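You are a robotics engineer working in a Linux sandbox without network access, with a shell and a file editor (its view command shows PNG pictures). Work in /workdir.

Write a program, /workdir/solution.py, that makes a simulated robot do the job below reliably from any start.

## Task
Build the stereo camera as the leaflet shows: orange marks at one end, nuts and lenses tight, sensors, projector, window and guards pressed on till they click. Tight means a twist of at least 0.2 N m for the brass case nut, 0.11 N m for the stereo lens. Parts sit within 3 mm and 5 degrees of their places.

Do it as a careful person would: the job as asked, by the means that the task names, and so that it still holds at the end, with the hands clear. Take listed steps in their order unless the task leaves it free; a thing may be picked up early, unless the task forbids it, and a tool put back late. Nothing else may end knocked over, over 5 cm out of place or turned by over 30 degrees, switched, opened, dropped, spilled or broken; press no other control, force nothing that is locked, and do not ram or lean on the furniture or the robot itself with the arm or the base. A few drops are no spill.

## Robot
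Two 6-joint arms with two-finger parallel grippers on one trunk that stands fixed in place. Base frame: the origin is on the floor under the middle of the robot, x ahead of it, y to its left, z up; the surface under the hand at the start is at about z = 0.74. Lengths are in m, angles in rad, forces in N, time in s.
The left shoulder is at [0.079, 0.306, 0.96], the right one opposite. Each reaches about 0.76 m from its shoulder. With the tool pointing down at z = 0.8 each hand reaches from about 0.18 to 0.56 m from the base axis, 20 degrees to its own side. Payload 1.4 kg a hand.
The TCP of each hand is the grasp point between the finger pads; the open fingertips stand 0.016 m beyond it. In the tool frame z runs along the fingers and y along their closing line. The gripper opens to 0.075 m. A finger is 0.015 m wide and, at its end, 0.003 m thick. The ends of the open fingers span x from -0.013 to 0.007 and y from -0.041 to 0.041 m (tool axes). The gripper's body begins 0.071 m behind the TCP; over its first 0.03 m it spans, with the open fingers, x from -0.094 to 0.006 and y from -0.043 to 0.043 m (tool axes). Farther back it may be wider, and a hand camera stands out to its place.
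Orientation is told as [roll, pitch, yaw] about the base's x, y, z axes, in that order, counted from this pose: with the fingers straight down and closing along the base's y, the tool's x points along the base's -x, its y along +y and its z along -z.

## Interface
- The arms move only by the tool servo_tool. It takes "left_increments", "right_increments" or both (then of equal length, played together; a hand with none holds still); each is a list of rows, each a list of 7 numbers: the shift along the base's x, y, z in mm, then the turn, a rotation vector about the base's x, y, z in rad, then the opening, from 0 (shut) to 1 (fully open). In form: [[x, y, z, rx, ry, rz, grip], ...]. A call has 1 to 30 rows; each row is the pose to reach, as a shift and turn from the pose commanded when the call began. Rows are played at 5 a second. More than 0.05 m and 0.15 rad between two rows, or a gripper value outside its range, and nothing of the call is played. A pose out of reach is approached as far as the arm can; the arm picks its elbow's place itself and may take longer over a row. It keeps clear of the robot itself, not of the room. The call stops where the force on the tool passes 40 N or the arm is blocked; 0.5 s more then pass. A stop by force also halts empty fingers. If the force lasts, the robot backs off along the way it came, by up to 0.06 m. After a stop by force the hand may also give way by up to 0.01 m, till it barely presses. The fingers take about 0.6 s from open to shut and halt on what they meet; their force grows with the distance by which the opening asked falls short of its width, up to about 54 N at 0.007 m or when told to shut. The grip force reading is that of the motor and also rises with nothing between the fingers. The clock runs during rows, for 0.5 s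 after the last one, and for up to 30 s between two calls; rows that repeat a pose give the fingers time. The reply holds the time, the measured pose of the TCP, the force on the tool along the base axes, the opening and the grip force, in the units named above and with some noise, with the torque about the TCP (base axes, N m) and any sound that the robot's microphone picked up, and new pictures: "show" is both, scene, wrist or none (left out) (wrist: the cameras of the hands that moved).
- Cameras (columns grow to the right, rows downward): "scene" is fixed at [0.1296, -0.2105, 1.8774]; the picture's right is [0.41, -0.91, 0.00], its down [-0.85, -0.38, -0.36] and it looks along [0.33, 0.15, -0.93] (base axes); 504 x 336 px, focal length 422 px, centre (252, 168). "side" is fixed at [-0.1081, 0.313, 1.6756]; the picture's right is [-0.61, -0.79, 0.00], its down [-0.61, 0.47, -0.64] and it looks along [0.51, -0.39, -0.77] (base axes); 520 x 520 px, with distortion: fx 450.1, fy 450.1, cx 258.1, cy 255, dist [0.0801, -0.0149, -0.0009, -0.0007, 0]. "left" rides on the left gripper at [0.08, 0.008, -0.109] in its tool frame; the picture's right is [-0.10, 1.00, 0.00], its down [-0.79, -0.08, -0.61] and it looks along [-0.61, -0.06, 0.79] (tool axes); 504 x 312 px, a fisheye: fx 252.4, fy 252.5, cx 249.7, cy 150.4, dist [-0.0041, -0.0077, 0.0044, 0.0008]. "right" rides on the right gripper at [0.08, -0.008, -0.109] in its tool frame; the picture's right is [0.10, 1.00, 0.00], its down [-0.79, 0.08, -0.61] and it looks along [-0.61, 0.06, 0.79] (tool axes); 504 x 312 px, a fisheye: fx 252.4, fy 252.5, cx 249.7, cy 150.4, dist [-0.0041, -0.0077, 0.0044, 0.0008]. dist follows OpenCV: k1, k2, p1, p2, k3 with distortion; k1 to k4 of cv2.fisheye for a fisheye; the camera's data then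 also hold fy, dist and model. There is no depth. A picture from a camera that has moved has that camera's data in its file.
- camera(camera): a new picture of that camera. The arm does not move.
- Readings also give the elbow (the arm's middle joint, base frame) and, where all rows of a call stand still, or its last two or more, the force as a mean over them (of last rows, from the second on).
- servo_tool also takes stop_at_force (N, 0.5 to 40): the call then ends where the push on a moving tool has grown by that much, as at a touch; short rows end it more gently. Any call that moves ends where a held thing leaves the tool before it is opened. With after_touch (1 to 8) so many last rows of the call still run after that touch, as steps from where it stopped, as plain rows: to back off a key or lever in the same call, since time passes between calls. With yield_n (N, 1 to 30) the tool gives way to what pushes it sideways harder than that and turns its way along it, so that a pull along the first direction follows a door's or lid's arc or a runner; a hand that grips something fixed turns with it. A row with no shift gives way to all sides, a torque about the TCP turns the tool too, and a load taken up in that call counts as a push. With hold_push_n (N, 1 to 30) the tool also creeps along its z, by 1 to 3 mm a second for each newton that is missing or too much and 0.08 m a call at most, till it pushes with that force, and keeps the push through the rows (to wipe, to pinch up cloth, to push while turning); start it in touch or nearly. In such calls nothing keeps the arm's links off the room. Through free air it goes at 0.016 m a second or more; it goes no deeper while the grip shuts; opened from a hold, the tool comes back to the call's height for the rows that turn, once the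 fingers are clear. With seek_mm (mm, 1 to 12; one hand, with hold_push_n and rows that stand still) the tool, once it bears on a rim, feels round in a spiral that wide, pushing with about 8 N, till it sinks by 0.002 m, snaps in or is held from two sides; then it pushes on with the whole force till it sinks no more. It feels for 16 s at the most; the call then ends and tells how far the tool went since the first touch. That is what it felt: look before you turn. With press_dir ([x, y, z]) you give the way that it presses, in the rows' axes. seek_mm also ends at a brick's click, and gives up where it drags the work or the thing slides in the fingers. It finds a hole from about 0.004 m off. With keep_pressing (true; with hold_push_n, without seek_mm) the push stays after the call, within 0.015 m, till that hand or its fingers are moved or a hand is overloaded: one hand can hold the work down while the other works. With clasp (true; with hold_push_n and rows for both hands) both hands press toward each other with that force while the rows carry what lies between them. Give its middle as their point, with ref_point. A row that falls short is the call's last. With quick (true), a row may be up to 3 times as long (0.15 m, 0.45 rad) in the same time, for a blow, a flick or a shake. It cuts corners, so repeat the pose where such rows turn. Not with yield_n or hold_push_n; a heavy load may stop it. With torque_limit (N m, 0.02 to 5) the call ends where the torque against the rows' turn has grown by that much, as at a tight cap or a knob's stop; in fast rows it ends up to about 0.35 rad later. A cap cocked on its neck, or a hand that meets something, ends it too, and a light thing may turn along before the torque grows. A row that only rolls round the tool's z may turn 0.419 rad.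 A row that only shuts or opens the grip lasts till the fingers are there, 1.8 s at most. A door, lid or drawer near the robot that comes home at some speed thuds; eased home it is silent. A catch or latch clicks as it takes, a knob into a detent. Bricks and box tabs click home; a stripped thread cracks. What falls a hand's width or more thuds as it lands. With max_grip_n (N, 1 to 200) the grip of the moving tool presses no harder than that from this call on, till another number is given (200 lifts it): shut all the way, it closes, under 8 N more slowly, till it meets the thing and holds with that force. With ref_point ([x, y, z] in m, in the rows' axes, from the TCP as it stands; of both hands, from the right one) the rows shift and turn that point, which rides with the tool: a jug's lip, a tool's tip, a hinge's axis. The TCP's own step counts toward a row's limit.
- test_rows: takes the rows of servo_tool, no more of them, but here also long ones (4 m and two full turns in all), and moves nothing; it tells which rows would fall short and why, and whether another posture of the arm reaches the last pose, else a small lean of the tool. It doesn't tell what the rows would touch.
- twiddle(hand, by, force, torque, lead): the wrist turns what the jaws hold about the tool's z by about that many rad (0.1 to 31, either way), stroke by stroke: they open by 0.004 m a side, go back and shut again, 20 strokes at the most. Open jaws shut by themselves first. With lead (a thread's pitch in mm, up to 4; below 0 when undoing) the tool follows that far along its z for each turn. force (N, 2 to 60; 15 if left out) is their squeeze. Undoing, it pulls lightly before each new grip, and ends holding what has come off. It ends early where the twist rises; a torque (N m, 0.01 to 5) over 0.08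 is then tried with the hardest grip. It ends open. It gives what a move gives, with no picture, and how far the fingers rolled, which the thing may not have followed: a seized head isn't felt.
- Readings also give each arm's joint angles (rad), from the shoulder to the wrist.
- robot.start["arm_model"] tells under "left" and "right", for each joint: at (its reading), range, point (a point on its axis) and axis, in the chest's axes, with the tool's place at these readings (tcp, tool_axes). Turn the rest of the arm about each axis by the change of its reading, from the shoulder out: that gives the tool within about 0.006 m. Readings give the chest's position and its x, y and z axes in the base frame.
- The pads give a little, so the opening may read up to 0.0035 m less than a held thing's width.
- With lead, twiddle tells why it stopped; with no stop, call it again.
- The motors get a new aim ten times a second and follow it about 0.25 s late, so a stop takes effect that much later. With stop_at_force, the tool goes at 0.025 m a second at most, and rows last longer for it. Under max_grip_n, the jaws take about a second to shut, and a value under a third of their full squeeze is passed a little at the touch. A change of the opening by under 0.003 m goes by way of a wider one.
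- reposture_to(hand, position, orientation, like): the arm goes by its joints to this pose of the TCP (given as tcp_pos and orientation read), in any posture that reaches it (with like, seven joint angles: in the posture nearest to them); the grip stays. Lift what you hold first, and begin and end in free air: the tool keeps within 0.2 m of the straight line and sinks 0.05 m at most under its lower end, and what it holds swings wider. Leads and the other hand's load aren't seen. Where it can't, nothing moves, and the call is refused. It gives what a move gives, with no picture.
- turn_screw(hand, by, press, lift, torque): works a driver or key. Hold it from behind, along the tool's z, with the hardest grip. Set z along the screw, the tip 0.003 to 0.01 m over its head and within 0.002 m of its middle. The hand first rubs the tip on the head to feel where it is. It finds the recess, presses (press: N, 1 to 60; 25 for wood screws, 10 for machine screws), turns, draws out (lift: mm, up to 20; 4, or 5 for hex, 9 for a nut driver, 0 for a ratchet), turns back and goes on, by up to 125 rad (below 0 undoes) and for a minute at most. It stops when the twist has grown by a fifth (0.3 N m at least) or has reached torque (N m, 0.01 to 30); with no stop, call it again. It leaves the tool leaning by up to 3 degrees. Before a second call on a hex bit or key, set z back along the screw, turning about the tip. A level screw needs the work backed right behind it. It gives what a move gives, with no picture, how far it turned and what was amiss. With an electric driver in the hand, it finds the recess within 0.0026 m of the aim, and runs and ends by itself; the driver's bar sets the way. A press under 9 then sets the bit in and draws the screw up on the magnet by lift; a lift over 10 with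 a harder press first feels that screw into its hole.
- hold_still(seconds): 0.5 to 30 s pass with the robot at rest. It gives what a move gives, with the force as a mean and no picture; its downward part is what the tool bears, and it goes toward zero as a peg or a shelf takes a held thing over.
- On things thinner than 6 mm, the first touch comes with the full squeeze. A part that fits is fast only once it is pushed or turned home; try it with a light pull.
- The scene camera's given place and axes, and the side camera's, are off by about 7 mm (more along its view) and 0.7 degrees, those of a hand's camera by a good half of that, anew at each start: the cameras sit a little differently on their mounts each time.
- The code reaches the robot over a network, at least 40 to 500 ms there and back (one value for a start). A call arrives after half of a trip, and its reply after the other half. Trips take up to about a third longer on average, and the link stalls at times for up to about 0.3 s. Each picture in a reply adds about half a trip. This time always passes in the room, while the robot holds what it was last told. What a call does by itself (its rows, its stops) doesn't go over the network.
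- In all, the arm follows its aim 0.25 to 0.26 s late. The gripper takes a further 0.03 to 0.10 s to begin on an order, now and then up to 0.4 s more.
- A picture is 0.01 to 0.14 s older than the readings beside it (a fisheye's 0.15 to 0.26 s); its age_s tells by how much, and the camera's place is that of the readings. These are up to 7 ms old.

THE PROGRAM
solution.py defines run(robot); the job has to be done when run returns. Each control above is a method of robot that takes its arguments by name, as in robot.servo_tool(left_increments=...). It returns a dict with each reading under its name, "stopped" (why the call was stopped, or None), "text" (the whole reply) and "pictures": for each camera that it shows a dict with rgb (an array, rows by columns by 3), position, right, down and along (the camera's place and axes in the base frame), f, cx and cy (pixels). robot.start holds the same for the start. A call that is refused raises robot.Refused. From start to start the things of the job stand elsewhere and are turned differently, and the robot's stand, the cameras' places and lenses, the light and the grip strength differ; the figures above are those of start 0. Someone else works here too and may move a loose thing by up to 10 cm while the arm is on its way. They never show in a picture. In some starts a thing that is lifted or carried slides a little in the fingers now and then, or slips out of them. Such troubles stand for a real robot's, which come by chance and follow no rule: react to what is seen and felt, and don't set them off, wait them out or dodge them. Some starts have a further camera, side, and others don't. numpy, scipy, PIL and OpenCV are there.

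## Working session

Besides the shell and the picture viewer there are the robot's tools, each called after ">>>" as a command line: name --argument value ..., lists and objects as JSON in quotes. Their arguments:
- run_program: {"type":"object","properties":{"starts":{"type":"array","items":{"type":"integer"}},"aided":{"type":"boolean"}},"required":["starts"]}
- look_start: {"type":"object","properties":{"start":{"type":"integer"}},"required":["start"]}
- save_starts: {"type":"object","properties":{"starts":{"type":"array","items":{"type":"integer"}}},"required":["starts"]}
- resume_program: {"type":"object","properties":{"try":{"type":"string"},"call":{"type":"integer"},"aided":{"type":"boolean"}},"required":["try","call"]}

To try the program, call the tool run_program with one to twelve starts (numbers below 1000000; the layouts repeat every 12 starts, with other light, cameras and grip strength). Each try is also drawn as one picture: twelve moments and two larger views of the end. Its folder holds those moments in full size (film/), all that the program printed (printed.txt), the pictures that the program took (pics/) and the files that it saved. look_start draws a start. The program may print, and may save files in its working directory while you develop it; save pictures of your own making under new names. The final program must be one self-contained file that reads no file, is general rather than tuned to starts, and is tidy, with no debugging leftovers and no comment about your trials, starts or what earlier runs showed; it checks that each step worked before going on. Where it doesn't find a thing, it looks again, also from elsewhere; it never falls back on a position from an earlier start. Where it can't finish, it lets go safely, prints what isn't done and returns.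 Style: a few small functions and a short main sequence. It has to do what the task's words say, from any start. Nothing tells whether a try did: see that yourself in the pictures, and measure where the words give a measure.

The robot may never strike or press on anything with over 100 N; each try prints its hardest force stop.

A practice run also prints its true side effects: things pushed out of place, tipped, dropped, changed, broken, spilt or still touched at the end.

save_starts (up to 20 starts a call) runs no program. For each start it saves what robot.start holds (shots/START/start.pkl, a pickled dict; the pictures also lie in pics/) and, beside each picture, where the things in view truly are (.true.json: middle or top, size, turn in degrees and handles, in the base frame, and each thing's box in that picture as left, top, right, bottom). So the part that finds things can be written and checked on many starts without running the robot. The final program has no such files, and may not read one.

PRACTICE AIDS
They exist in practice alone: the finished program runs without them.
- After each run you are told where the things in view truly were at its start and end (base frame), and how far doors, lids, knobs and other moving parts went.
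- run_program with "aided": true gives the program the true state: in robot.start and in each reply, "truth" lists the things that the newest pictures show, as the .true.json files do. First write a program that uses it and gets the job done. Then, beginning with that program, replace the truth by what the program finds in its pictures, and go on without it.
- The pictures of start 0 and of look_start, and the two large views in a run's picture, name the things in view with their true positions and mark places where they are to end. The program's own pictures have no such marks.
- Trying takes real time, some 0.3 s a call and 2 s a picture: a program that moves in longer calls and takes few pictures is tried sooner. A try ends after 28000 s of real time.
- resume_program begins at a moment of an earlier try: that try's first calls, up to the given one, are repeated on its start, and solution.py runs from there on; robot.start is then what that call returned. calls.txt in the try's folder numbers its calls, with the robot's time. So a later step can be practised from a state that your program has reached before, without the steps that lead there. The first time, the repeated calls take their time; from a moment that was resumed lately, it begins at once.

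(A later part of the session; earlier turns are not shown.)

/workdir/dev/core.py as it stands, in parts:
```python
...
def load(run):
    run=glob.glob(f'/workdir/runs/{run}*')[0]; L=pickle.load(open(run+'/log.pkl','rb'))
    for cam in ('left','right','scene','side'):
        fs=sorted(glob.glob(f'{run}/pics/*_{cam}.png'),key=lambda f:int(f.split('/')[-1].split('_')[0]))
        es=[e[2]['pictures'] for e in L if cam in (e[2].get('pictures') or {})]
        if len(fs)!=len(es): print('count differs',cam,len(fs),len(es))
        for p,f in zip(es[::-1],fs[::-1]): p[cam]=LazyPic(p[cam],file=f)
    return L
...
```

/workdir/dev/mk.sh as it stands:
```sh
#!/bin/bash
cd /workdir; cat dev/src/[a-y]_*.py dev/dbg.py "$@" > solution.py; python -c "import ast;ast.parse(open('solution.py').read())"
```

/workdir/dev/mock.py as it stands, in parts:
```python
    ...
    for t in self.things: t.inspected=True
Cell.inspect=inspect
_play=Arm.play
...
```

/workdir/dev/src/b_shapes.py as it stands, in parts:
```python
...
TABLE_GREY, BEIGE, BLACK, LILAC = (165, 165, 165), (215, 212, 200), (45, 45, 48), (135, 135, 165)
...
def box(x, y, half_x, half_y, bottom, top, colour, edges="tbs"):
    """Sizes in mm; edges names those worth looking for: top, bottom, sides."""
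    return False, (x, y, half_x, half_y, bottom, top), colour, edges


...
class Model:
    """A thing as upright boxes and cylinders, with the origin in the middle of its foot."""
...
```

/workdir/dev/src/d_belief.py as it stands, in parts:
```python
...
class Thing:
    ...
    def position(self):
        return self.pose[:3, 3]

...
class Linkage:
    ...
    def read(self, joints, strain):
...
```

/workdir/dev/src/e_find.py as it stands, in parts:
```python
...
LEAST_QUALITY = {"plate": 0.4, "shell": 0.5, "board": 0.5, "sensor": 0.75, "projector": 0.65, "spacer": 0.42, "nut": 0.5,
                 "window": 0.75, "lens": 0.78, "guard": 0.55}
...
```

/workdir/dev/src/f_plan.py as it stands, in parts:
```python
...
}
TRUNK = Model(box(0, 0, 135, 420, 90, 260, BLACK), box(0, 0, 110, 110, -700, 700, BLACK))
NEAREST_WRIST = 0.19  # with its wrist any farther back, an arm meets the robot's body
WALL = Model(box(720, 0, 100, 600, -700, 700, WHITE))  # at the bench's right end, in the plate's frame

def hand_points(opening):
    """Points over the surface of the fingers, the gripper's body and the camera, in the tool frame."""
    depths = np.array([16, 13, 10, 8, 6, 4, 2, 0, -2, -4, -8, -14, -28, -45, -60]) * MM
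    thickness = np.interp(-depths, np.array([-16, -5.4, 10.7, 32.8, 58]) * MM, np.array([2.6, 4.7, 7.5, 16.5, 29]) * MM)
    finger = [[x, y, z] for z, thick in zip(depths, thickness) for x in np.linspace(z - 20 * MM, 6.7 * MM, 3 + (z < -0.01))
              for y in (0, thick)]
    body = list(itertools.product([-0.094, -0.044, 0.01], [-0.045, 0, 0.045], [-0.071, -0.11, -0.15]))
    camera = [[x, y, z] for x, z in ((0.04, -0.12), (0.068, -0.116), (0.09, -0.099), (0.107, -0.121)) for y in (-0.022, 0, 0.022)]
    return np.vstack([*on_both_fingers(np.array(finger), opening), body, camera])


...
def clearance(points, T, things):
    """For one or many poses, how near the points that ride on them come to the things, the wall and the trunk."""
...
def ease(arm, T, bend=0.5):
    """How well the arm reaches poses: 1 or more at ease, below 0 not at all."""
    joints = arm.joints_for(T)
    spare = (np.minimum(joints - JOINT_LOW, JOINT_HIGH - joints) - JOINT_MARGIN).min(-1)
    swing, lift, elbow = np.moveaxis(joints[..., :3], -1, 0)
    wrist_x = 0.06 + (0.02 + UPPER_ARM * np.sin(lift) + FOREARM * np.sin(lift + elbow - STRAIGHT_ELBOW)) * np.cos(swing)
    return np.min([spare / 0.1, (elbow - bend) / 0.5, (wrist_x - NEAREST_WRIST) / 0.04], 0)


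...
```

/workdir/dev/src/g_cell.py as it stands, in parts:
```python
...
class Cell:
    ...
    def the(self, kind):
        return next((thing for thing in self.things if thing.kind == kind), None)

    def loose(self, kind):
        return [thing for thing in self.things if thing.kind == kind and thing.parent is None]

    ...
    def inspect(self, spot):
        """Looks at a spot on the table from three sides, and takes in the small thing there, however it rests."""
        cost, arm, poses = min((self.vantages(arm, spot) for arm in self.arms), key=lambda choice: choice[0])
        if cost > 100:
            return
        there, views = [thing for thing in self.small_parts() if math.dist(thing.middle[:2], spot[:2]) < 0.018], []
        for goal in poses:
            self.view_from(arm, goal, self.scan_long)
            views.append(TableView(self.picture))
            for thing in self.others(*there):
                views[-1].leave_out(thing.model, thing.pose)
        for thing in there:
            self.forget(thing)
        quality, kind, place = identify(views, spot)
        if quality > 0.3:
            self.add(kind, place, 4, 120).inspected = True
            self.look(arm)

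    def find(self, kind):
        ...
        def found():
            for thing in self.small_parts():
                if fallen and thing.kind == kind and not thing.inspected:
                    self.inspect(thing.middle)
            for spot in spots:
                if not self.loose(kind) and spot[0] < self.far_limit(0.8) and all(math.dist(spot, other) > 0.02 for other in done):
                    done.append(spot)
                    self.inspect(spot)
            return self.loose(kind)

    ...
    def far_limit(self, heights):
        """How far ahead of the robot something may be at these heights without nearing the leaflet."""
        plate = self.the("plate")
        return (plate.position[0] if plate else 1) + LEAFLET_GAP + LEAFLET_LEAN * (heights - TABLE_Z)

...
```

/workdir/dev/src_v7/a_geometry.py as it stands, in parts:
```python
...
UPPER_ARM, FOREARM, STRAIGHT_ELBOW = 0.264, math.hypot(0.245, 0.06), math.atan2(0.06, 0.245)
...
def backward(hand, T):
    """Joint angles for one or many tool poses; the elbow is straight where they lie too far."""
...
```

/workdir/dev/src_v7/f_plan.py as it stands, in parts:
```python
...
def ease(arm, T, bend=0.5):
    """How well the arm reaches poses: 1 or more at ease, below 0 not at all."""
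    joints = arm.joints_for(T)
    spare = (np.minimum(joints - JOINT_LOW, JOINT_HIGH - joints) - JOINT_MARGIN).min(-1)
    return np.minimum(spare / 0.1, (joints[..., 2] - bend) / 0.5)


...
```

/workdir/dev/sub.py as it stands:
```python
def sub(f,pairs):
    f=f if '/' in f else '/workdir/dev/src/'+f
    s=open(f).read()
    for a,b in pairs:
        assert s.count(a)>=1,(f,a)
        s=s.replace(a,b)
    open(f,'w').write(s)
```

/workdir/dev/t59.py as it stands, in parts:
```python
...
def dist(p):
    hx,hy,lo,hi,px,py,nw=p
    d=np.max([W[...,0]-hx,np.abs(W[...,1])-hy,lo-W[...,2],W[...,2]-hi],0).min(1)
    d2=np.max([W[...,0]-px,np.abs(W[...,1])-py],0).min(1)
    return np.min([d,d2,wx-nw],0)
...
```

```bash
cd /workdir; cat > /tmp/e.py <<'E'
exec(open('dev/sub.py').read())
sub('f_plan.py',[('''    body = list(itertools.product([-0.094, -0.044, 0.01], [-0.045, 0, 0.045], [-0.071, -0.11, -0.15]))
''','''    profile = [(0.01, -0.21), (0.01, -0.14), *((x, -0.071) for x in (0.01, -0.044, -0.07)), *((-0.094, -z) for z in (0.071, 0.093, 0.115, 0.15, 0.21))]
    body = [[x, y, z] for x, z in profile for y in np.linspace(-0.045, 0.045, 5)]
'''),
('TRUNK = Model(box(0, 0, 135, 420, 90, 260, BLACK), ','TRUNK = Model(box(0, 0, 164, 408, 25, 125, BLACK), box(0, 0, 135, 420, 90, 260, BLACK), ')])
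E
python /tmp/e.py; cat > dev/t60.py <<'E'
exec(open('/workdir/dev/core.py').read())
D=pickle.load(open('runs/030_start0/probe.pkl','rb'))
T=np.array([d[0] for d in D]); bad=np.array(['body' in t for _,t in D]); ok=np.array(['every row' in t for _,t in D])
T=T[bad|ok];bad=bad[bad|ok]
j=backward('left',T);sw,lift,el=j[:,:3].T
wx=0.06+(0.02+UPPER_ARM*np.sin(lift)+FOREARM*np.sin(lift+el-STRAIGHT_ELBOW))*np.cos(sw)
c=clearance(hand_points(0.075),T,[])
for m in (0,0.003,0.008,0.015):
    for w in (0,0.19,0.21,0.23):
        p=(c<m)|(wx<w);print(m,w,'missed',(bad&~p).sum(),'false',(~bad&p).sum(),end=' | ')
    print()
E
python dev/t60.py; sed -i 's/^Cell.inspect=inspect/Cell.inspect=inspect\nclass TableView:\n    def __init__(s,p): pass\n    def leave_out(s,*a): pass\n    def small_sightings(s,*a): return []/' dev/mock.py
(OMP_NUM_THREADS=1 timeout 560 python dev/mock.py 0 1 2 3 4 5 > /tmp/m1.txt 2>&1 &  OMP_NUM_THREADS=1 timeout 560 python dev/mock.py 6 7 8 9 10 11 > /tmp/m2.txt 2>&1; wait); cat /tmp/m1.txt /tmp/m2.txt | sed 's/np.float64//g; s/np.int64//g; s/clip ((0.0).*worst/worst/' | cut -c1-290 | sed -E 's/(worst .{60}).*/\1/'
```

```text
0 0 missed 4 false 104 | 0 0.19 missed 4 false 112 | 0 0.21 missed 3 false 140 | 0 0.23 missed 2 false 190 | 
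0.003 0 missed 3 false 130 | 0.003 0.19 missed 3 false 137 | 0.003 0.21 missed 2 false 159 | 0.003 0.23 missed 2 false 207 | 
0.008 0 missed 0 false 166 | 0.008 0.19 missed 0 false 170 | 0.008 0.21 missed 0 false 189 | 0.008 0.23 missed 0 false 228 | 
0.015 0 missed 0 false 222 | 0.015 0.19 missed 0 false 225 | 0.015 0.21 missed 0 false 238 | 0.015 0.23 missed 0 false 266 | 
0 15 <238 src1.0 v0.86> boa:l1.0>(0.39,0.10,15) boa:r0.9 sen:r0.8 sen:r0.6 pro:r0.8{ [24. 29.] [116.  29.]} spa:l0.9 spa:r0.9 <670 src0.7 v0.69> she:r0.7>(0.55,-0.44,90) she:r0.8 nut:l0.8[r150] nut:l0.4[r165] len:r0.9[r165] len:r0.9[r165] win:r0.8 gua:r0.9 gua:r0.9
    clock 1027 calls 453 pics 229 cpu 22 worst ((0.0022), 'sensor', ['set_opening', 'place_part', 'persist'
1 15 boa:l0.9 sen:l0.8 sen:l0.8 pro:l0.8{ [-106.   22.] [-14.  22.]} spa:l0.9 spa:l0.9 she:r0.8 nut:l0.8[l165] nut:l0.8[r140] len:l0.9[l165] len:r0.9[l130] win:l0.8 gua:l0.8 gua:r0.9
    clock 954 calls 424 pics 215 cpu 14 worst ((0.001), 'projector', ['set_opening', 'place_part', 'persis
2 15 boa:r0.9 sen:r0.8 sen:r0.8 pro:l0.8{ [-96.  29.] [-4. 29.]} spa:l0.9 spa:r0.9 she:r0.9 nut:r0.8[l165] nut:r0.8[r165] len:r0.9[r165] len:r0.9[r165] win:r0.8 gua:r0.9 gua:r0.9
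    clock 962 calls 424 pics 215 cpu 18 worst ((0.0016), 'projector', ['set_opening', 'place_part', 'persi
3 15 <522 src1.0 v0.85> boa:l0.9>(0.53,0.36,-105) boa:l0.9 sen:l0.8 sen:r0.8 pro:l0.8{ [-106.   22.] [-14.  22.]} spa:l0.9 spa:r0.9 <798 src0.7 v0.67> she:r0.7>(0.55,-0.36,90) she:r0.9 nut:l0.8[l165] nut:l0.8[r165] len:r0.9[l165] len:r0.9[r165] win:l0.8 gua:r0.9 gua:r0.9
    clock 1037 calls 454 pics 229 cpu 24 worst ((0.001), 'projector', ['set_opening', 'place_part', 'persis
4 15 <176 src0.9 v0.82> boa:l0.8>(0.50,0.23,0) boa:l0.9 sen:l0.8 sen:l0.8 pro:l0.8{ [-96.  29.] [-4. 29.]} spa:l0.9 spa:l0.9 <1060 src1.0 v0.84> she:r1.0>(0.40,0.13,60) she:l0.8 nut:l0.8[l165] nut:l0.8[r150] len:l0.9[l150] len:r0.9[r140] win:l0.8 gua:r0.9 gua:r0.9
    clock 1028 calls 452 pics 229 cpu 23 worst ((0.0016), 'projector', ['set_opening', 'place_part', 'persi
5 15 <280 src1.0 v0.86> boa:l0.9>(0.48,0.47,-165) boa:l0.9 sen:l0.8 sen:l0.8 pro:l0.8{ [-96.  29.] [-4. 29.]} spa:l0.9 spa:r0.9 <664 src0.7 v0.69> she:r0.7>(0.56,-0.29,105) she:r0.8 nut:l0.8[l165] nut:l0.8[r150] len:r0.9[l150] len:r0.9[r140] win:l0.8 gua:r0.9 gua:r0.9
    clock 1022 calls 450 pics 229 cpu 23 worst ((0.0016), 'projector', ['set_opening', 'place_part', 'persi
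6 15 boa:l0.9 sen:l0.8 sen:l0.7 pro:l0.6{ [-96.  36.] [-4. 36.]} spa:l0.9 spa:l0.8 <1190 src0.7 v0.70> she:r0.7>(0.56,-0.34,105) she:r0.8 nut:l0.8[l150] nut:r0.8[r165] len:r0.9[l140] len:r0.9[r150] win:r0.8 gua:r0.9 gua:r0.9
    clock 975 calls 433 pics 222 cpu 20 worst ((0.0015), 'projector', ['set_opening', 'place_part', 'persi
7 15 <180 src0.1 v0.08> boa:l0.1 sen:l0.8 sen:l0.7 <486 src1.0 v0.28> pro:l0.3{ [-76.  36.] [16. 36.]} spa:l0.9 spa:r0.9 <770 src0.6 v0.39> she:r0.6>(0.47,-0.03,-90) she:l0.4 nut:l0.8[l140] nut:l0.8[r120] len:l0.9[l120] len:r0.9[r110] win:l0.8 gua:r0.8 gua:r0.9
    clock 989 calls 438 pics 222 cpu 22 worst ((0.001), 'projector', ['set_opening', 'place_part', 'persis
8 15 <346 src1.0 v0.85> boa:l0.9>(0.41,0.18,-15) boa:r0.8 sen:r0.8 sen:r0.8 pro:l0.5{ [-96.  43.] [-4. 43.]} spa:l0.9 spa:r0.8 she:r0.9 nut:l0.8[r150] nut:l0.4[r165] len:r0.9[r165] len:r0.9[r165] win:r0.8 gua:r0.9 gua:r0.9
    clock 993 calls 438 pics 222 cpu 17 worst ((0.0012), 'projector', ['set_opening', 'place_part', 'persi
9 15 boa:l0.8 sen:r0.8 sen:r0.8 pro:l0.5{ [-96.  43.] [-4. 43.]} spa:r0.9 spa:l0.5 <812 src0.7 v0.70> she:r0.7>(0.49,-0.42,-120) she:r0.9 nut:l0.8[r150] nut:r0.8[r165] len:r0.9[r165] len:r0.9[r165] win:r0.8 gua:r0.9 gua:r0.9
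    clock 987 calls 436 pics 222 cpu 21 worst ((0.0012), 'projector', ['set_opening', 'place_part', 'persi
10 15 <218 src1.0 v0.85> boa:l0.9>(0.45,0.23,165) boa:l0.8 sen:l0.8 sen:l0.7 pro:l0.8{ [-96.  29.] [-4. 29.]} spa:r0.9 spa:r0.9 <1128 src0.7 v0.70> she:r0.7>(0.55,-0.39,-90) she:r0.9 nut:l0.8[l165] nut:r0.8[r165] len:r0.9[r150] len:r0.9[r165] win:r0.8 gua:r0.9 gua:r0.9
    clock 1012 calls 448 pics 229 cpu 26 worst ((0.0016), 'projector', ['set_opening', 'place_part', 'persi
11 15 <322 src0.9 v0.86> boa:l0.9>(0.48,0.49,-165) boa:l0.9 sen:l0.8 sen:l0.8 pro:l0.8{ [-96.  29.] [-4. 29.]} spa:l0.9 spa:l0.9 <910 src0.7 v0.62> she:r0.6>(0.44,-0.15,150) she:r0.8 nut:l0.8[l165] nut:l0.8[r150] len:r0.9[l150] len:r0.9[r140] win:r0.8 gua:r0.9 gua:r0.9
    clock 1004 calls 448 pics 229 cpu 23 worst ((0.0016), 'projector', ['set_opening', 'place_part', 'persi
```

```bash
cd /workdir; cat > /tmp/e.py <<'E'
exec(open('dev/sub.py').read())
sub('f_plan.py',[('''    swing, lift, elbow = np.moveaxis(joints[..., :3], -1, 0)
    wrist_x = 0.06 + (0.02 + UPPER_ARM * np.sin(lift) + FOREARM * np.sin(lift + elbow - STRAIGHT_ELBOW)) * np.cos(swing)
    return np.min([spare / 0.1, (elbow - bend) / 0.5, (wrist_x - NEAREST_WRIST) / 0.04], 0)
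''','''    return np.minimum(spare / 0.1, (joints[..., 2] - bend) / 0.5)
'''),('''NEAREST_WRIST = 0.19  # with its wrist any farther back, an arm meets the robot's body
''','')])
sub('g_cell.py',[('if quality > 0.3:','if quality > 0.85 * LEAST_QUALITY[kind]:'),
('''                if not self.loose(kind) and spot[0] < self.far_limit(0.8) and all(math.dist(spot, other) > 0.02 for other in done):''',
'''                on_bench = self.the("plate").position[0] - TABLE_EDGE < spot[0] < self.far_limit(0.8)
                if on_bench and not self.loose(kind) and all(math.dist(spot, other) > 0.02 for other in done):'''),
('BENCH = ','TABLE_EDGE = 0.26  # the table reaches a little farther than this from the plate toward the robot\nBENCH = ')])
E
python /tmp/e.py; (OMP_NUM_THREADS=1 timeout 560 python dev/mock.py 2 14 26 104 > /tmp/m1.txt 2>&1 &  OMP_NUM_THREADS=1 timeout 560 python dev/mock.py 105 106 107 108 109 110 111 > /tmp/m2.txt 2>&1; wait); cat /tmp/m1.txt /tmp/m2.txt | sed 's/np.float64//g; s/np.int64//g; s/clip ((0.0).*worst/worst/' | grep -o "^[0-9]* \|TROUBLE.\{60\}\|clock.\{150\}\|Stopped.*\|Error.*"; python - <<'E'
import pickle
for n in range(12):
    L=pickle.load(open(f'/workdir/dev/layout{n}.pkl','rb'))
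    p=[t for t in L if t['name'].endswith('plate')][0]['centre']
    s=[t['centre'] for t in L if t['size'][0]<0.1]
    print(n,round(min(c[0] for c in s)-p[0],3),round(max(c[0] for c in s)-p[0],3),round(min(c[1] for c in s)-p[1],3),round(max(c[1] for c in s)-p[1],3))
E
```

```text
2 
 
clock 954 calls 423 pics 215 cpu 19 worst ((0.0016), 'projector', ['set_opening', 'place_part', 'persist'], 'board', (0.05), (0), 3, array([ 0.42, -0.12,  
14 
 
clock 954 calls 423 pics 215 cpu 18 worst ((0.0016), 'projector', ['set_opening', 'place_part', 'persist'], 'board', (0.05), (0), 3, array([ 0.42, -0.12,  
26 
 
clock 954 calls 423 pics 215 cpu 19 worst ((0.0016), 'projector', ['set_opening', 'place_part', 'persist'], 'board', (0.05), (0), 3, array([ 0.42, -0.12,  
104 
TROUBLE the spacer is out of reach TROUBLE no spacer is to be seen 
TROUBLE no spacer is to be seen TROUBLE no spacer is to be seen TRO
TROUBLE no spacer is to be seenStopped, as no spacer is to be seen.
 
clock 987 calls 301 pics 206 cpu 12 worst ((0.0012), 'projector', ['set_opening', 'place_part', 'persist'], 'board', (0.05), (0), 3, array([ 0.47, -0.12,  
105 
 
clock 1636 calls 696 pics 348 cpu 44 worst ((0.0009), 'spacer', ['set_opening', 'pick_up', 'fetch'], 'plate', (0.05), (0), 3, array([ 0.54, -0.15,  0.76, -
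106 
 
clock 1315 calls 575 pics 292 cpu 37 worst ((0.0021000000000000003), 'projector', ['set_opening', 'place_part', 'persist'], 'board', (0.05), (0), 3, array(
107 
 
clock 1600 calls 678 pics 341 cpu 38 worst ((0.0016), 'projector', ['set_opening', 'place_part', 'persist'], 'board', (0.05), (0), 3, array([ 0.52,  0.03, 
108 
 
clock 1429 calls 617 pics 313 cpu 35 worst ((0.0022), 'sensor', ['set_opening', 'place_part', 'persist'], 'board', (0.05), (0), 3, array([ 0.47, -0.18,  0.
109 
 
clock 1233 calls 536 pics 271 cpu 19 worst ((0.001), 'projector', ['set_opening', 'place_part', 'persist'], 'board', (0.05), (0), 3, array([ 0.52,  0.08,  
110 
 
clock 1561 calls 664 pics 334 cpu 34 worst ((0.0021000000000000003), 'projector', ['set_opening', 'place_part', 'persist'], 'board', (0.05), (0), 3, array(
111 
 
clock 1697 calls 718 pics 362 cpu 41 worst ((0.001), 'projector', ['set_opening', 'place_part', 'persist'], 'board', (0.05), (0), 3, array([ 0.47, -0.02,  
0 -0.135 0.079 -0.325 0.431
1 -0.183 0.041 -0.458 0.387
2 -0.208 0.067 -0.428 0.398
3 -0.21 0.057 -0.489 0.363
4 -0.197 0.022 -0.279 0.42
5 -0.166 0.023 -0.345 0.385
6 -0.199 -0.015 -0.37 0.477
7 -0.196 0.018 -0.351 0.452
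8 -0.148 0.163 -0.409 0.468
9 -0.187 0.243 -0.423 0.416
10 -0.204 0.076 -0.386 0.506
11 -0.168 0.07 -0.38 0.368
```

```bash
cd /workdir; rm -rf dev/src_v8; cp -r dev/src dev/src_v8; dev/mk.sh dev/drop.py
```

```text
(no output)
```

>>> run_program --starts '[144,145,146,147,148,150,151,152]' --aided true

```text
start 144: the program ran to its end; ended at 1083 s after 223 calls; force stops 0; side effects: none; picture: runs/031_start144/film.png
truly, at the start (base frame, m): main circuit board middle [0.634, 0.242, 0.749], turned -1.0 degrees; white spacer middle [0.34, -0.154, 0.75], turned 134.0 degrees; white spacer middle [0.417, 0.153, 0.75], turned -113.0 degrees; camera shell middle [0.618, -0.437, 0.759], turned 75.0 degrees; image sensor middle [0.411, 0.037, 0.748], turned 41.0 degrees; image sensor middle [0.554, 0.083, 0.748], turned -38.0 degrees; pattern projector middle [0.341, 0.195, 0.75], turned 105.0 degrees; projector window middle [0.402, -0.128, 0.748], turned 25.0 degrees; brass case nut middle [0.341, 0.033, 0.747], turned 69.0 degrees; stereo lens middle [0.367, -0.316, 0.76], turned -112.0 degrees; lens guard middle [0.475, -0.303, 0.764], turned 128.0 degrees; brass case nut middle [0.463, 0.311, 0.747], turned -45.0 degrees; stereo lens middle [0.341, -0.409, 0.76], turned -41.0 degrees; lens guard middle [0.461, -0.445, 0.764], turned 92.0 degrees; camera back plate middle [0.475, -0.12, 0.773], turned -90.0 degrees
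truly, at the end (base frame, m): main circuit board middle [0.418, 0.104, 0.749], turned -5.0 degrees; white spacer middle [0.34, -0.154, 0.75], turned 134.0 degrees; white spacer middle [0.417, 0.153, 0.75], turned -113.0 degrees; camera shell middle [0.618, -0.437, 0.759], turned 75.0 degrees; image sensor middle [0.411, 0.037, 0.748], turned 41.0 degrees; image sensor middle [0.555, 0.083, 0.748], turned -39.0 degrees; pattern projector middle [0.341, 0.195, 0.75], turned 105.0 degrees; projector window middle [0.402, -0.128, 0.748], turned 25.0 degrees; brass case nut middle [0.341, 0.033, 0.747], turned 69.0 degrees; stereo lens middle [0.367, -0.316, 0.76], turned -112.0 degrees; lens guard middle [0.475, -0.303, 0.764], turned 128.0 degrees; brass case nut middle [0.463, 0.311, 0.747], turned -45.0 degrees; stereo lens middle [0.341, -0.409, 0.76], turned -41.0 degrees; lens guard middle [0.461, -0.445, 0.764], turned 92.0 degrees; camera back plate middle [0.475, -0.12, 0.773], turned -90.0 degrees
Stopped, as no board is to be seen. Not fitted: board, sensor, sensor, projector, spacer, spacer, shell, nut, nut, lens, lens, window, guard, guard.
found@127s all boa:l > boa:r [DROP board ] <#54 the board slipped out of the fingers> <#86 no board is to be seen> <#126 no board is to be seen> <#158 no board is to be seen> <#190 no board is to be seen> <#222 no board is to be seen> | 1083s, wall 923, cpu 233

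start 145: the program ran to its end; ended at 1917 s after 549 calls; force stops 0; side effects: none; picture: runs/031_start145/film.png
truly, at the start (base frame, m): main circuit board middle [0.639, 0.336, 0.749], turned -90.0 degrees; white spacer middle [0.412, 0.359, 0.75], turned -33.0 degrees; white spacer middle [0.566, 0.374, 0.75], turned 35.0 degrees; camera shell middle [0.665, -0.266, 0.759], turned 174.0 degrees; image sensor middle [0.403, 0.229, 0.748], turned -143.0 degrees; image sensor middle [0.409, 0.42, 0.748], turned -122.0 degrees; pattern projector middle [0.515, 0.467, 0.75], turned -67.0 degrees; projector window middle [0.377, -0.128, 0.748], turned -16.0 degrees; brass case nut middle [0.458, 0.337, 0.747], turned -83.0 degrees; stereo lens middle [0.389, -0.204, 0.76], turned 120.0 degrees; lens guard middle [0.513, -0.18, 0.764], turned 81.0 degrees; brass case nut middle [0.342, 0.459, 0.747], turned -96.0 degrees; stereo lens middle [0.352, -0.378, 0.76], turned 114.0 degrees; lens guard middle [0.465, -0.35, 0.764], turned -87.0 degrees; camera back plate middle [0.525, 0.08, 0.773], turned -90.0 degrees
truly, at the end (base frame, m): main circuit board middle [0.524, 0.08, 0.766], turned -90.0 degrees; white spacer middle [0.524, -0.036, 0.769], turned -92.0 degrees; white spacer middle [0.524, 0.196, 0.769], turned 19.0 degrees; camera shell middle [0.524, 0.08, 0.773], turned -90.0 degrees; image sensor middle [0.524, 0.142, 0.767], turned -90.0 degrees; image sensor middle [0.524, 0.018, 0.767], turned -178.0 degrees; pattern projector middle [0.524, 0.08, 0.768], turned 178.0 degrees; projector window middle [0.377, -0.128, 0.748], turned -16.0 degrees; brass case nut middle [0.126, -0.119, 0.053], turned -40.0 degrees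; stereo lens middle [0.389, -0.204, 0.76], turned 120.0 degrees; lens guard middle [0.513, -0.18, 0.764], turned 81.0 degrees; brass case nut middle [0.524, 0.196, 0.791], turned -162.0 degrees; stereo lens middle [0.352, -0.378, 0.76], turned 114.0 degrees; lens guard middle [0.465, -0.35, 0.764], turned -87.0 degrees; camera back plate middle [0.525, 0.08, 0.773], turned -90.0 degrees
Stopped, as no nut is to be seen. Not fitted: nut, lens, lens, window, guard, guard.
found@100s all boa:l [DROP board ] <#33 the board slipped out of the fingers> boa:l+h sen:l+c sen:l+c pro:l+c spa:l+h spa:l+h she:r [DROP shell ] <#165 the shell slipped out of the fingers> she:r+h nut:l [DROP nut ] <#210 the nut slipped out of the fingers>? <#213 the nut doesn't sit on its seat> (i nut90) nut:l+h T38.3 T0.1 (i nut//79) nut:l >/ #330!stopped in row 20 (left hand):/None <#330 the nut slipped out of the fingers> (i nut/79) nut:l > (i nut89) #366!stopped in row 6 (left hand): /None <#366 the nut slipped out of the fingers> (i nut//78) nut:l >/ #391!stopped in row 11 (left hand):/thud, thud <#391 the nut slipped out of the fingers> (i sen/9 none) (i sen/9 none) (i spa/17 none) (i nut15 none) (i win87) (i sen/11 none) <#445 no nut is to be seen> (i spa/10 none) (i sen/7 none) (i spa/10 none) (i nut/15 none) (i win89) <#495 no nut is to be seen> (i spa/10 none) (i sen/8 none) (i spa/9 none) (i nut15 none) (i win88) (i spa/7 none) <#548 no nut is to be seen> | 1917s, wall 2030, cpu 419

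start 146: the program ran to its end; ended at 1837 s after 716 calls; force stops 0; side effects: none; picture: runs/031_start146/film.png
truly, at the start (base frame, m): main circuit board middle [0.53, 0.014, 0.749], turned -88.0 degrees; white spacer middle [0.492, -0.148, 0.75], turned 49.0 degrees; white spacer middle [0.323, -0.032, 0.75], turned 9.0 degrees; camera shell middle [0.516, -0.408, 0.759], turned 63.0 degrees; image sensor middle [0.299, 0.037, 0.748], turned -78.0 degrees; image sensor middle [0.366, 0.131, 0.748], turned -13.0 degrees; pattern projector middle [0.37, 0.278, 0.75], turned 87.0 degrees; projector window middle [0.356, -0.359, 0.748], turned -89.0 degrees; brass case nut middle [0.217, 0.027, 0.747], turned 3.0 degrees; stereo lens middle [0.264, -0.452, 0.76], turned 134.0 degrees; lens guard middle [0.369, -0.433, 0.764], turned -58.0 degrees; brass case nut middle [0.219, 0.089, 0.747], turned 2.0 degrees; stereo lens middle [0.292, -0.548, 0.76], turned 68.0 degrees; lens guard middle [0.359, -0.539, 0.764], turned 82.0 degrees; camera back plate middle [0.425, -0.12, 0.773], turned -90.0 degrees
truly, at the end (base frame, m): main circuit board middle [0.425, -0.12, 0.766], turned -90.0 degrees; white spacer middle [0.425, -0.237, 0.769], turned 87.0 degrees; white spacer middle [0.425, -0.005, 0.769], turned -11.0 degrees; camera shell middle [0.425, -0.12, 0.773], turned -90.0 degrees; image sensor middle [0.425, -0.182, 0.767], turned 180.0 degrees; image sensor middle [0.425, -0.058, 0.767], turned -92.0 degrees; pattern projector middle [0.425, -0.12, 0.768], turned 93.0 degrees; projector window middle [0.425, -0.12, 0.788], turned -49.0 degrees; brass case nut middle [0.425, -0.005, 0.791], turned 28.0 degrees;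 stereo lens middle [0.425, -0.058, 0.807], turned -123.0 degrees; lens guard middle [0.425, -0.058, 0.808], turned 11.0 degrees; brass case nut middle [0.425, -0.237, 0.791], turned -62.0 degrees; stereo lens middle [0.425, -0.182, 0.807], turned 119.0 degrees; lens guard middle [0.425, -0.182, 0.808], turned 137.0 degrees; camera back plate middle [0.425, -0.121, 0.773], turned -90.0 degrees
found@221s {'nut': 1} boa:r+h sen:r [DROP sensor ] <#80 the sensor slipped out of the fingers> (i sen88) sen:r+c (i sen90) sen:r-+c pro:l [DROP projector tipped] #153!None/thud <#154 the projector slipped out of the fingers> (i pro93) pro:l+c spa:r [DROP spacer ] <#204 the spacer slipped out of the fingers> (i spa69) spa:r+h (i spa62) spa:r+h she:r+h nut:l [DROP nut ] <#301 the nut slipped out of the fingers> (i nut89) nut:l+h T38.1 T0.1 (i nut92) nut:r+h T38.2 T0.1 len:r+h T18.9 T0.0 len:r-+h T18.8 T0.1 win:r+c gua:r++c gua:r++c | 1837s, wall 2134, cpu 156

start 147: the program ran to its end; ended at 1310 s after 385 calls; force stops 0; side effects: none; picture: runs/031_start147/film.png
truly, at the start (base frame, m): main circuit board middle [0.574, 0.387, 0.749], turned 156.0 degrees; white spacer middle [0.532, 0.075, 0.75], turned 84.0 degrees; white spacer middle [0.416, -0.107, 0.75], turned 35.0 degrees; camera shell middle [0.647, -0.18, 0.759], turned 92.0 degrees; image sensor middle [0.393, 0.136, 0.748], turned 74.0 degrees; image sensor middle [0.306, 0.177, 0.748], turned 127.0 degrees; pattern projector middle [0.358, 0.288, 0.75], turned 127.0 degrees; projector window middle [0.29, -0.189, 0.748], turned -59.0 degrees; brass case nut middle [0.265, 0.233, 0.747], turned 116.0 degrees; stereo lens middle [0.413, -0.208, 0.76], turned -176.0 degrees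; lens guard middle [0.473, -0.314, 0.764], turned -140.0 degrees; brass case nut middle [0.407, 0.343, 0.747], turned -173.0 degrees; stereo lens middle [0.401, -0.509, 0.76], turned -95.0 degrees; lens guard middle [0.31, -0.409, 0.764], turned 45.0 degrees; camera back plate middle [0.475, -0.02, 0.773], turned -90.0 degrees
truly, at the end (base frame, m): main circuit board middle [0.474, -0.02, 0.766], turned -90.0 degrees; white spacer middle [0.474, -0.136, 0.769], turned 29.0 degrees; white spacer middle [0.474, 0.096, 0.769], turned 17.0 degrees; camera shell middle [0.607, -0.367, 0.759], turned 87.0 degrees; image sensor middle [0.474, -0.082, 0.767], turned 0.0 degrees; image sensor middle [0.474, 0.042, 0.767], turned 179.0 degrees; pattern projector middle [0.474, -0.02, 0.768], turned 92.0 degrees; projector window middle [0.29, -0.189, 0.748], turned -59.0 degrees; brass case nut middle [0.265, 0.233, 0.747], turned 116.0 degrees; stereo lens middle [0.413, -0.208, 0.76], turned -176.0 degrees; lens guard middle [0.473, -0.314, 0.764], turned -140.0 degrees; brass case nut middle [0.407, 0.343, 0.747], turned -173.0 degrees; stereo lens middle [0.401, -0.509, 0.76], turned -95.0 degrees; lens guard middle [0.31, -0.409, 0.764], turned 45.0 degrees
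Stopped, as no shell is to be seen. Not fitted: shell, nut, nut, lens, lens, window, guard, guard.
found@92s all boa:l > boa:l [DROP board ] <#50 the board slipped out of the fingers> boa:l+h sen:l+c sen:r+c pro:l+c spa:l+h spa:l+h she:r > she:r [DROP shell ] <#216 the shell slipped out of the fingers> <#248 no shell is to be seen> <#288 no shell is to be seen> <#320 no shell is to be seen> <#352 no shell is to be seen> <#384 no shell is to be seen> | 1310s, wall 1232, cpu 268

start 148: the program ran to its end; ended at 2449 s after 677 calls; force stops 0; side effects: none; picture: runs/031_start148/film.png
truly, at the start (base frame, m): main circuit board middle [0.695, 0.331, 0.749], turned 85.0 degrees; white spacer middle [0.368, 0.073, 0.75], turned -157.0 degrees; white spacer middle [0.536, 0.309, 0.75], turned 9.0 degrees; camera shell middle [0.462, -0.411, 0.759], turned -7.0 degrees; image sensor middle [0.447, 0.316, 0.748], turned 16.0 degrees; image sensor middle [0.485, 0.369, 0.748], turned -175.0 degrees; pattern projector middle [0.416, 0.45, 0.75], turned 175.0 degrees; projector window middle [0.379, -0.065, 0.748], turned 27.0 degrees; brass case nut middle [0.384, 0.279, 0.747], turned -17.0 degrees; stereo lens middle [0.351, -0.184, 0.76], turned 136.0 degrees; lens guard middle [0.547, -0.16, 0.764], turned -29.0 degrees; brass case nut middle [0.333, 0.297, 0.747], turned -94.0 degrees; stereo lens middle [0.328, -0.249, 0.76], turned -134.0 degrees; lens guard middle [0.454, -0.161, 0.764], turned 148.0 degrees; camera back plate middle [0.525, 0.03, 0.773], turned -90.0 degrees
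truly, at the end (base frame, m): main circuit board middle [0.525, 0.031, 0.766], turned -90.0 degrees; white spacer middle [0.524, 0.146, 0.769], turned -137.0 degrees; white spacer middle [0.525, -0.086, 0.769], turned -153.0 degrees; camera shell middle [0.524, 0.03, 0.773], turned -90.0 degrees; image sensor middle [0.524, 0.093, 0.767], turned 0.0 degrees; image sensor middle [0.525, -0.031, 0.767], turned -180.0 degrees; pattern projector middle [0.525, 0.031, 0.768], turned 88.0 degrees; projector window middle [0.379, -0.065, 0.748], turned 27.0 degrees; brass case nut middle [0.525, 0.146, 0.791], turned -66.0 degrees; stereo lens middle [0.351, -0.184, 0.76], turned 136.0 degrees; lens guard middle [0.547, -0.16, 0.764], turned -29.0 degrees; brass case nut middle [0.196, -0.032, 0.053], turned -119.0 degrees; stereo lens middle [0.328, -0.249, 0.76], turned -134.0 degrees; lens guard middle [0.454, -0.161, 0.764], turned 148.0 degrees
Stopped, as no nut is to be seen. Not fitted: nut, lens, lens, window, guard, guard.
found@88s all boa:l > boa:l+h sen:l [DROP sensor tipped] #67!None/thud <#68 the sensor slipped out of the fingers> (i sen84) sen:l+c (i sen88) sen:l+c pro:l-+c spa:l [DROP spacer tipped] <#181 the spacer slipped out of the fingers> (i spa71) spa:l+h (i spa/48) spa:l >/ (i spa/44) spa:l >/ (i spa/49) spa:l >/ (i spa/42) spa:l > (i spa70) spa:r+h she:r > she:l+h nut:l [DROP nut tipped] <#362 the nut slipped out of the fingers> #363!None/thud (i nut81) nut:l+h T38.1 T0.1 (i spa/17 WRONG gua0) <#493 no nut is to be seen> (i spa16 WRONG gua0) <#528 no nut is to be seen> (i spa13 WRONG gua0) <#571 no nut is to be seen> (i spa12 WRONG gua0) <#606 no nut is to be seen> (i spa17 WRONG gua0) <#641 no nut is to be seen> (i spa15 WRONG gua0) <#676 no nut is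 to be seen> | 2449s, wall 2644, cpu 592

start 150: the program ran to its end; ended at 2154 s after 792 calls; force stops 0; side effects: none; picture: runs/031_start150/film.png
truly, at the start (base frame, m): main circuit board middle [0.609, 0.273, 0.749], turned -91.0 degrees; white spacer middle [0.433, 0.07, 0.75], turned -177.0 degrees; white spacer middle [0.461, 0.233, 0.75], turned 150.0 degrees; camera shell middle [0.57, -0.307, 0.759], turned 89.0 degrees; image sensor middle [0.457, 0.184, 0.748], turned -108.0 degrees; image sensor middle [0.476, 0.388, 0.748], turned -155.0 degrees; pattern projector middle [0.51, 0.457, 0.75], turned 84.0 degrees; projector window middle [0.373, -0.139, 0.748], turned -110.0 degrees; brass case nut middle [0.468, 0.121, 0.747], turned 92.0 degrees; stereo lens middle [0.394, -0.383, 0.76], turned 174.0 degrees; lens guard middle [0.423, -0.288, 0.764], turned -117.0 degrees; brass case nut middle [0.326, 0.282, 0.747], turned -26.0 degrees; stereo lens middle [0.339, -0.366, 0.76], turned 137.0 degrees; lens guard middle [0.467, -0.39, 0.764], turned -82.0 degrees; camera back plate middle [0.525, -0.02, 0.773], turned -90.0 degrees
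truly, at the end (base frame, m): main circuit board middle [0.524, -0.02, 0.766], turned -90.0 degrees; white spacer middle [0.524, -0.136, 0.769], turned 117.0 degrees; camera shell middle [0.525, -0.021, 0.773], turned -90.0 degrees; image sensor middle [0.524, -0.082, 0.767], turned -179.0 degrees; image sensor middle [0.524, 0.042, 0.767], turned -178.0 degrees; pattern projector middle [0.524, -0.02, 0.768], turned -2.0 degrees; projector window middle [0.525, -0.021, 0.788], turned -97.0 degrees; brass case nut middle [0.524, -0.136, 0.791], turned -180.0 degrees; stereo lens middle [0.525, 0.041, 0.807], turned -126.0 degrees; lens guard middle [0.525, 0.041, 0.808], turned -82.0 degrees; brass case nut middle [0.525, 0.096, 0.791], turned -52.0 degrees; stereo lens middle [0.525, -0.083, 0.807], turned -177.0 degrees; lens guard middle [0.525, -0.083, 0.808], turned -29.0 degrees
found@95s all boa:l+h sen:l [DROP sensor tipped] <#48 the sensor slipped out of the fingers> (i sen85) sen:l+c (i sen/83) sen:l >/ (i sen/93) sen:l > (i sen91) sen:r+c pro:l [DROP projector ] <#149 the projector slipped out of the fingers> (i pro92) pro:l+c spa:l+h spa:l+h she:r [DROP shell ] <#232 the shell slipped out of the fingers> she:r+h nut:l [DROP nut ] <#284 the nut slipped out of the fingers>? <#287 the nut doesn't sit on its seat> (i nut75) nut:l+h T38.1 T0.1 (i nut//80) nut:l >/ (i nut/79) nut:l >/ (i nut/81) nut:l > (i nut91) nut:r-+h T38.1 T0.1 len:r+h T19.3 T0.1 len:r+h T18.8 T0.0 win:r+c gua:r++c gua:r++c | 2154s, wall 2374, cpu 193

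start 151: the program ran to its end; ended at 2176 s after 807 calls; force stops 1, the hardest at 40 N; side effects: none; picture: runs/031_start151/film.png
truly, at the start (base frame, m): main circuit board middle [0.691, 0.04, 0.749], turned -104.0 degrees; white spacer middle [0.385, 0.367, 0.75], turned -57.0 degrees; white spacer middle [0.425, 0.143, 0.75], turned 144.0 degrees; camera shell middle [0.712, -0.324, 0.759], turned -82.0 degrees; image sensor middle [0.544, 0.205, 0.748], turned -127.0 degrees; image sensor middle [0.554, 0.34, 0.748], turned -131.0 degrees; pattern projector middle [0.504, 0.286, 0.75], turned 74.0 degrees; projector window middle [0.379, -0.06, 0.748], turned -11.0 degrees; brass case nut middle [0.413, 0.308, 0.747], turned -98.0 degrees; stereo lens middle [0.491, -0.204, 0.76], turned -171.0 degrees; lens guard middle [0.593, -0.261, 0.764], turned 129.0 degrees; brass case nut middle [0.535, 0.482, 0.747], turned 10.0 degrees; stereo lens middle [0.418, -0.227, 0.76], turned -24.0 degrees; lens guard middle [0.473, -0.321, 0.764], turned -97.0 degrees
truly, at the end (base frame, m): main circuit board middle [0.574, 0.03, 0.766], turned -90.0 degrees; white spacer middle [0.574, 0.145, 0.769], turned -96.0 degrees; white spacer middle [0.574, -0.087, 0.769], turned -147.0 degrees; camera shell middle [0.574, 0.029, 0.773], turned -90.0 degrees; image sensor middle [0.574, -0.032, 0.767], turned -90.0 degrees; image sensor middle [0.574, 0.092, 0.767], turned -179.0 degrees; pattern projector middle [0.574, 0.03, 0.768], turned -1.0 degrees; projector window middle [0.574, 0.029, 0.788], turned 6.0 degrees; brass case nut middle [0.575, 0.145, 0.791], turned -147.0 degrees; stereo lens middle [0.574, 0.091, 0.807],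 turned -138.0 degrees; lens guard middle [0.575, -0.033, 0.808], turned 73.0 degrees; brass case nut middle [0.574, -0.087, 0.791], turned -77.0 degrees; stereo lens middle [0.575, -0.033, 0.807], turned 72.0 degrees; lens guard middle [0.574, 0.091, 0.808], turned -59.0 degrees
found@98s all boa:l [DROP board ] <#33 the board slipped out of the fingers> boa:l-+h sen:l+c sen:l+c pro:l+c spa:l [DROP spacer ] <#133 the spacer slipped out of the fingers> (i spa73) spa:l+h (i spa74) spa:r+h she:r > she:r+h nut:l+h T38.0 T0.1 nut:l+h T38.0 T0.1 len:l [DROP lens tipped] #450!stopped in row 4 (left hand): /None <#451 the lens slipped out of the fingers> (i len79) len:r+h T18.9 T0.0 (i len/84) len:r > (i len92) len:r+h T19.1 T0.0 win:l+c gua:r [DROP guard tipped] #684!None/thud <#685 the guard slipped out of the fingers> (i gua80) gua:r++c (i len/34 none) (i len/22 none) (i len/24 none) (i len/24 none) (i len/31 none) (i len/21 none) (i gua/57) gua:r > (i gua84) gua:r++c | 2176s, wall 2393, cpu 206

start 152: the program ran to its end; ended at 2214 s after 768 calls; force stops 0; side effects: none; picture: runs/031_start152/film.png
truly, at the start (base frame, m): main circuit board middle [0.575, 0.051, 0.749], turned 83.0 degrees; white spacer middle [0.638, -0.064, 0.75], turned 101.0 degrees; white spacer middle [0.356, -0.027, 0.75], turned 99.0 degrees; camera shell middle [0.53, -0.454, 0.759], turned 180.0 degrees; image sensor middle [0.466, 0.099, 0.748], turned 138.0 degrees; image sensor middle [0.353, 0.122, 0.748], turned 55.0 degrees; pattern projector middle [0.554, 0.348, 0.75], turned -131.0 degrees; projector window middle [0.382, -0.194, 0.748], turned -17.0 degrees; brass case nut middle [0.413, 0.093, 0.747], turned 78.0 degrees; stereo lens middle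 [0.357, -0.372, 0.76], turned -158.0 degrees; lens guard middle [0.618, -0.382, 0.764], turned 6.0 degrees; brass case nut middle [0.377, 0.306, 0.747], turned -87.0 degrees; stereo lens middle [0.327, -0.498, 0.76], turned 43.0 degrees; lens guard middle [0.479, -0.529, 0.764], turned -124.0 degrees; camera back plate middle [0.475, -0.12, 0.773], turned -90.0 degrees
truly, at the end (base frame, m): main circuit board middle [0.476, -0.119, 0.766], turned -90.0 degrees; white spacer middle [0.475, -0.004, 0.769], turned 81.0 degrees; white spacer middle [0.476, -0.236, 0.769], turned -50.0 degrees; camera shell middle [0.475, -0.12, 0.773], turned -90.0 degrees; image sensor middle [0.475, -0.057, 0.767], turned 92.0 degrees; image sensor middle [0.476, -0.181, 0.767], turned 180.0 degrees; pattern projector middle [0.476, -0.119, 0.768], turned -176.0 degrees; projector window middle [0.258, -0.295, 0.754], turned 119.0 degrees; brass case nut middle [0.476, -0.004, 0.791], turned 46.0 degrees; stereo lens middle [0.475, -0.058, 0.807], turned -114.0 degrees; lens guard middle [0.618, -0.382, 0.764], turned 6.0 degrees; brass case nut middle [0.476, -0.236, 0.791], turned 177.0 degrees; stereo lens middle [0.475, -0.182, 0.807], turned 94.0 degrees; lens guard middle [0.479, -0.529, 0.764], turned -124.0 degrees; camera back plate middle [0.476, -0.12, 0.773], turned -90.0 degrees
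Stopped, as the fingers don't get round the window. Not fitted: window, guard, guard.
found@190s {'guard': 1} boa:l > boa:r-+h sen:r [DROP sensor tipped] #93!None/thud <#94 the sensor slipped out of the fingers> (i sen90) sen:r+c (i sen92) sen:r+c pro:l--+c spa:l [DROP spacer tipped] <#232 the spacer slipped out of the fingers> spa:r+h (i spa72) spa:r+h she:r [DROP shell ] <#290 the shell slipped out of the fingers> she:r+h nut:l+h T37.9 T0.1 nut:l > nut:r--+h T38.1 T0.0 len:r+h T18.9 T0.0 len:r+h T18.9 T0.0 win:r [DROP window tipped] <#704 the window slipped out of the fingers> (i win//93) win:r >/ (i win/86) <#735 the fingers don't get round the window> <#749 the fingers don't get round the window> <#755 the fingers don't get round the window> <#761 the fingers don't get round the window> <#767 the fingers don't get round the window> | 2214s, wall 2375, cpu 188
```

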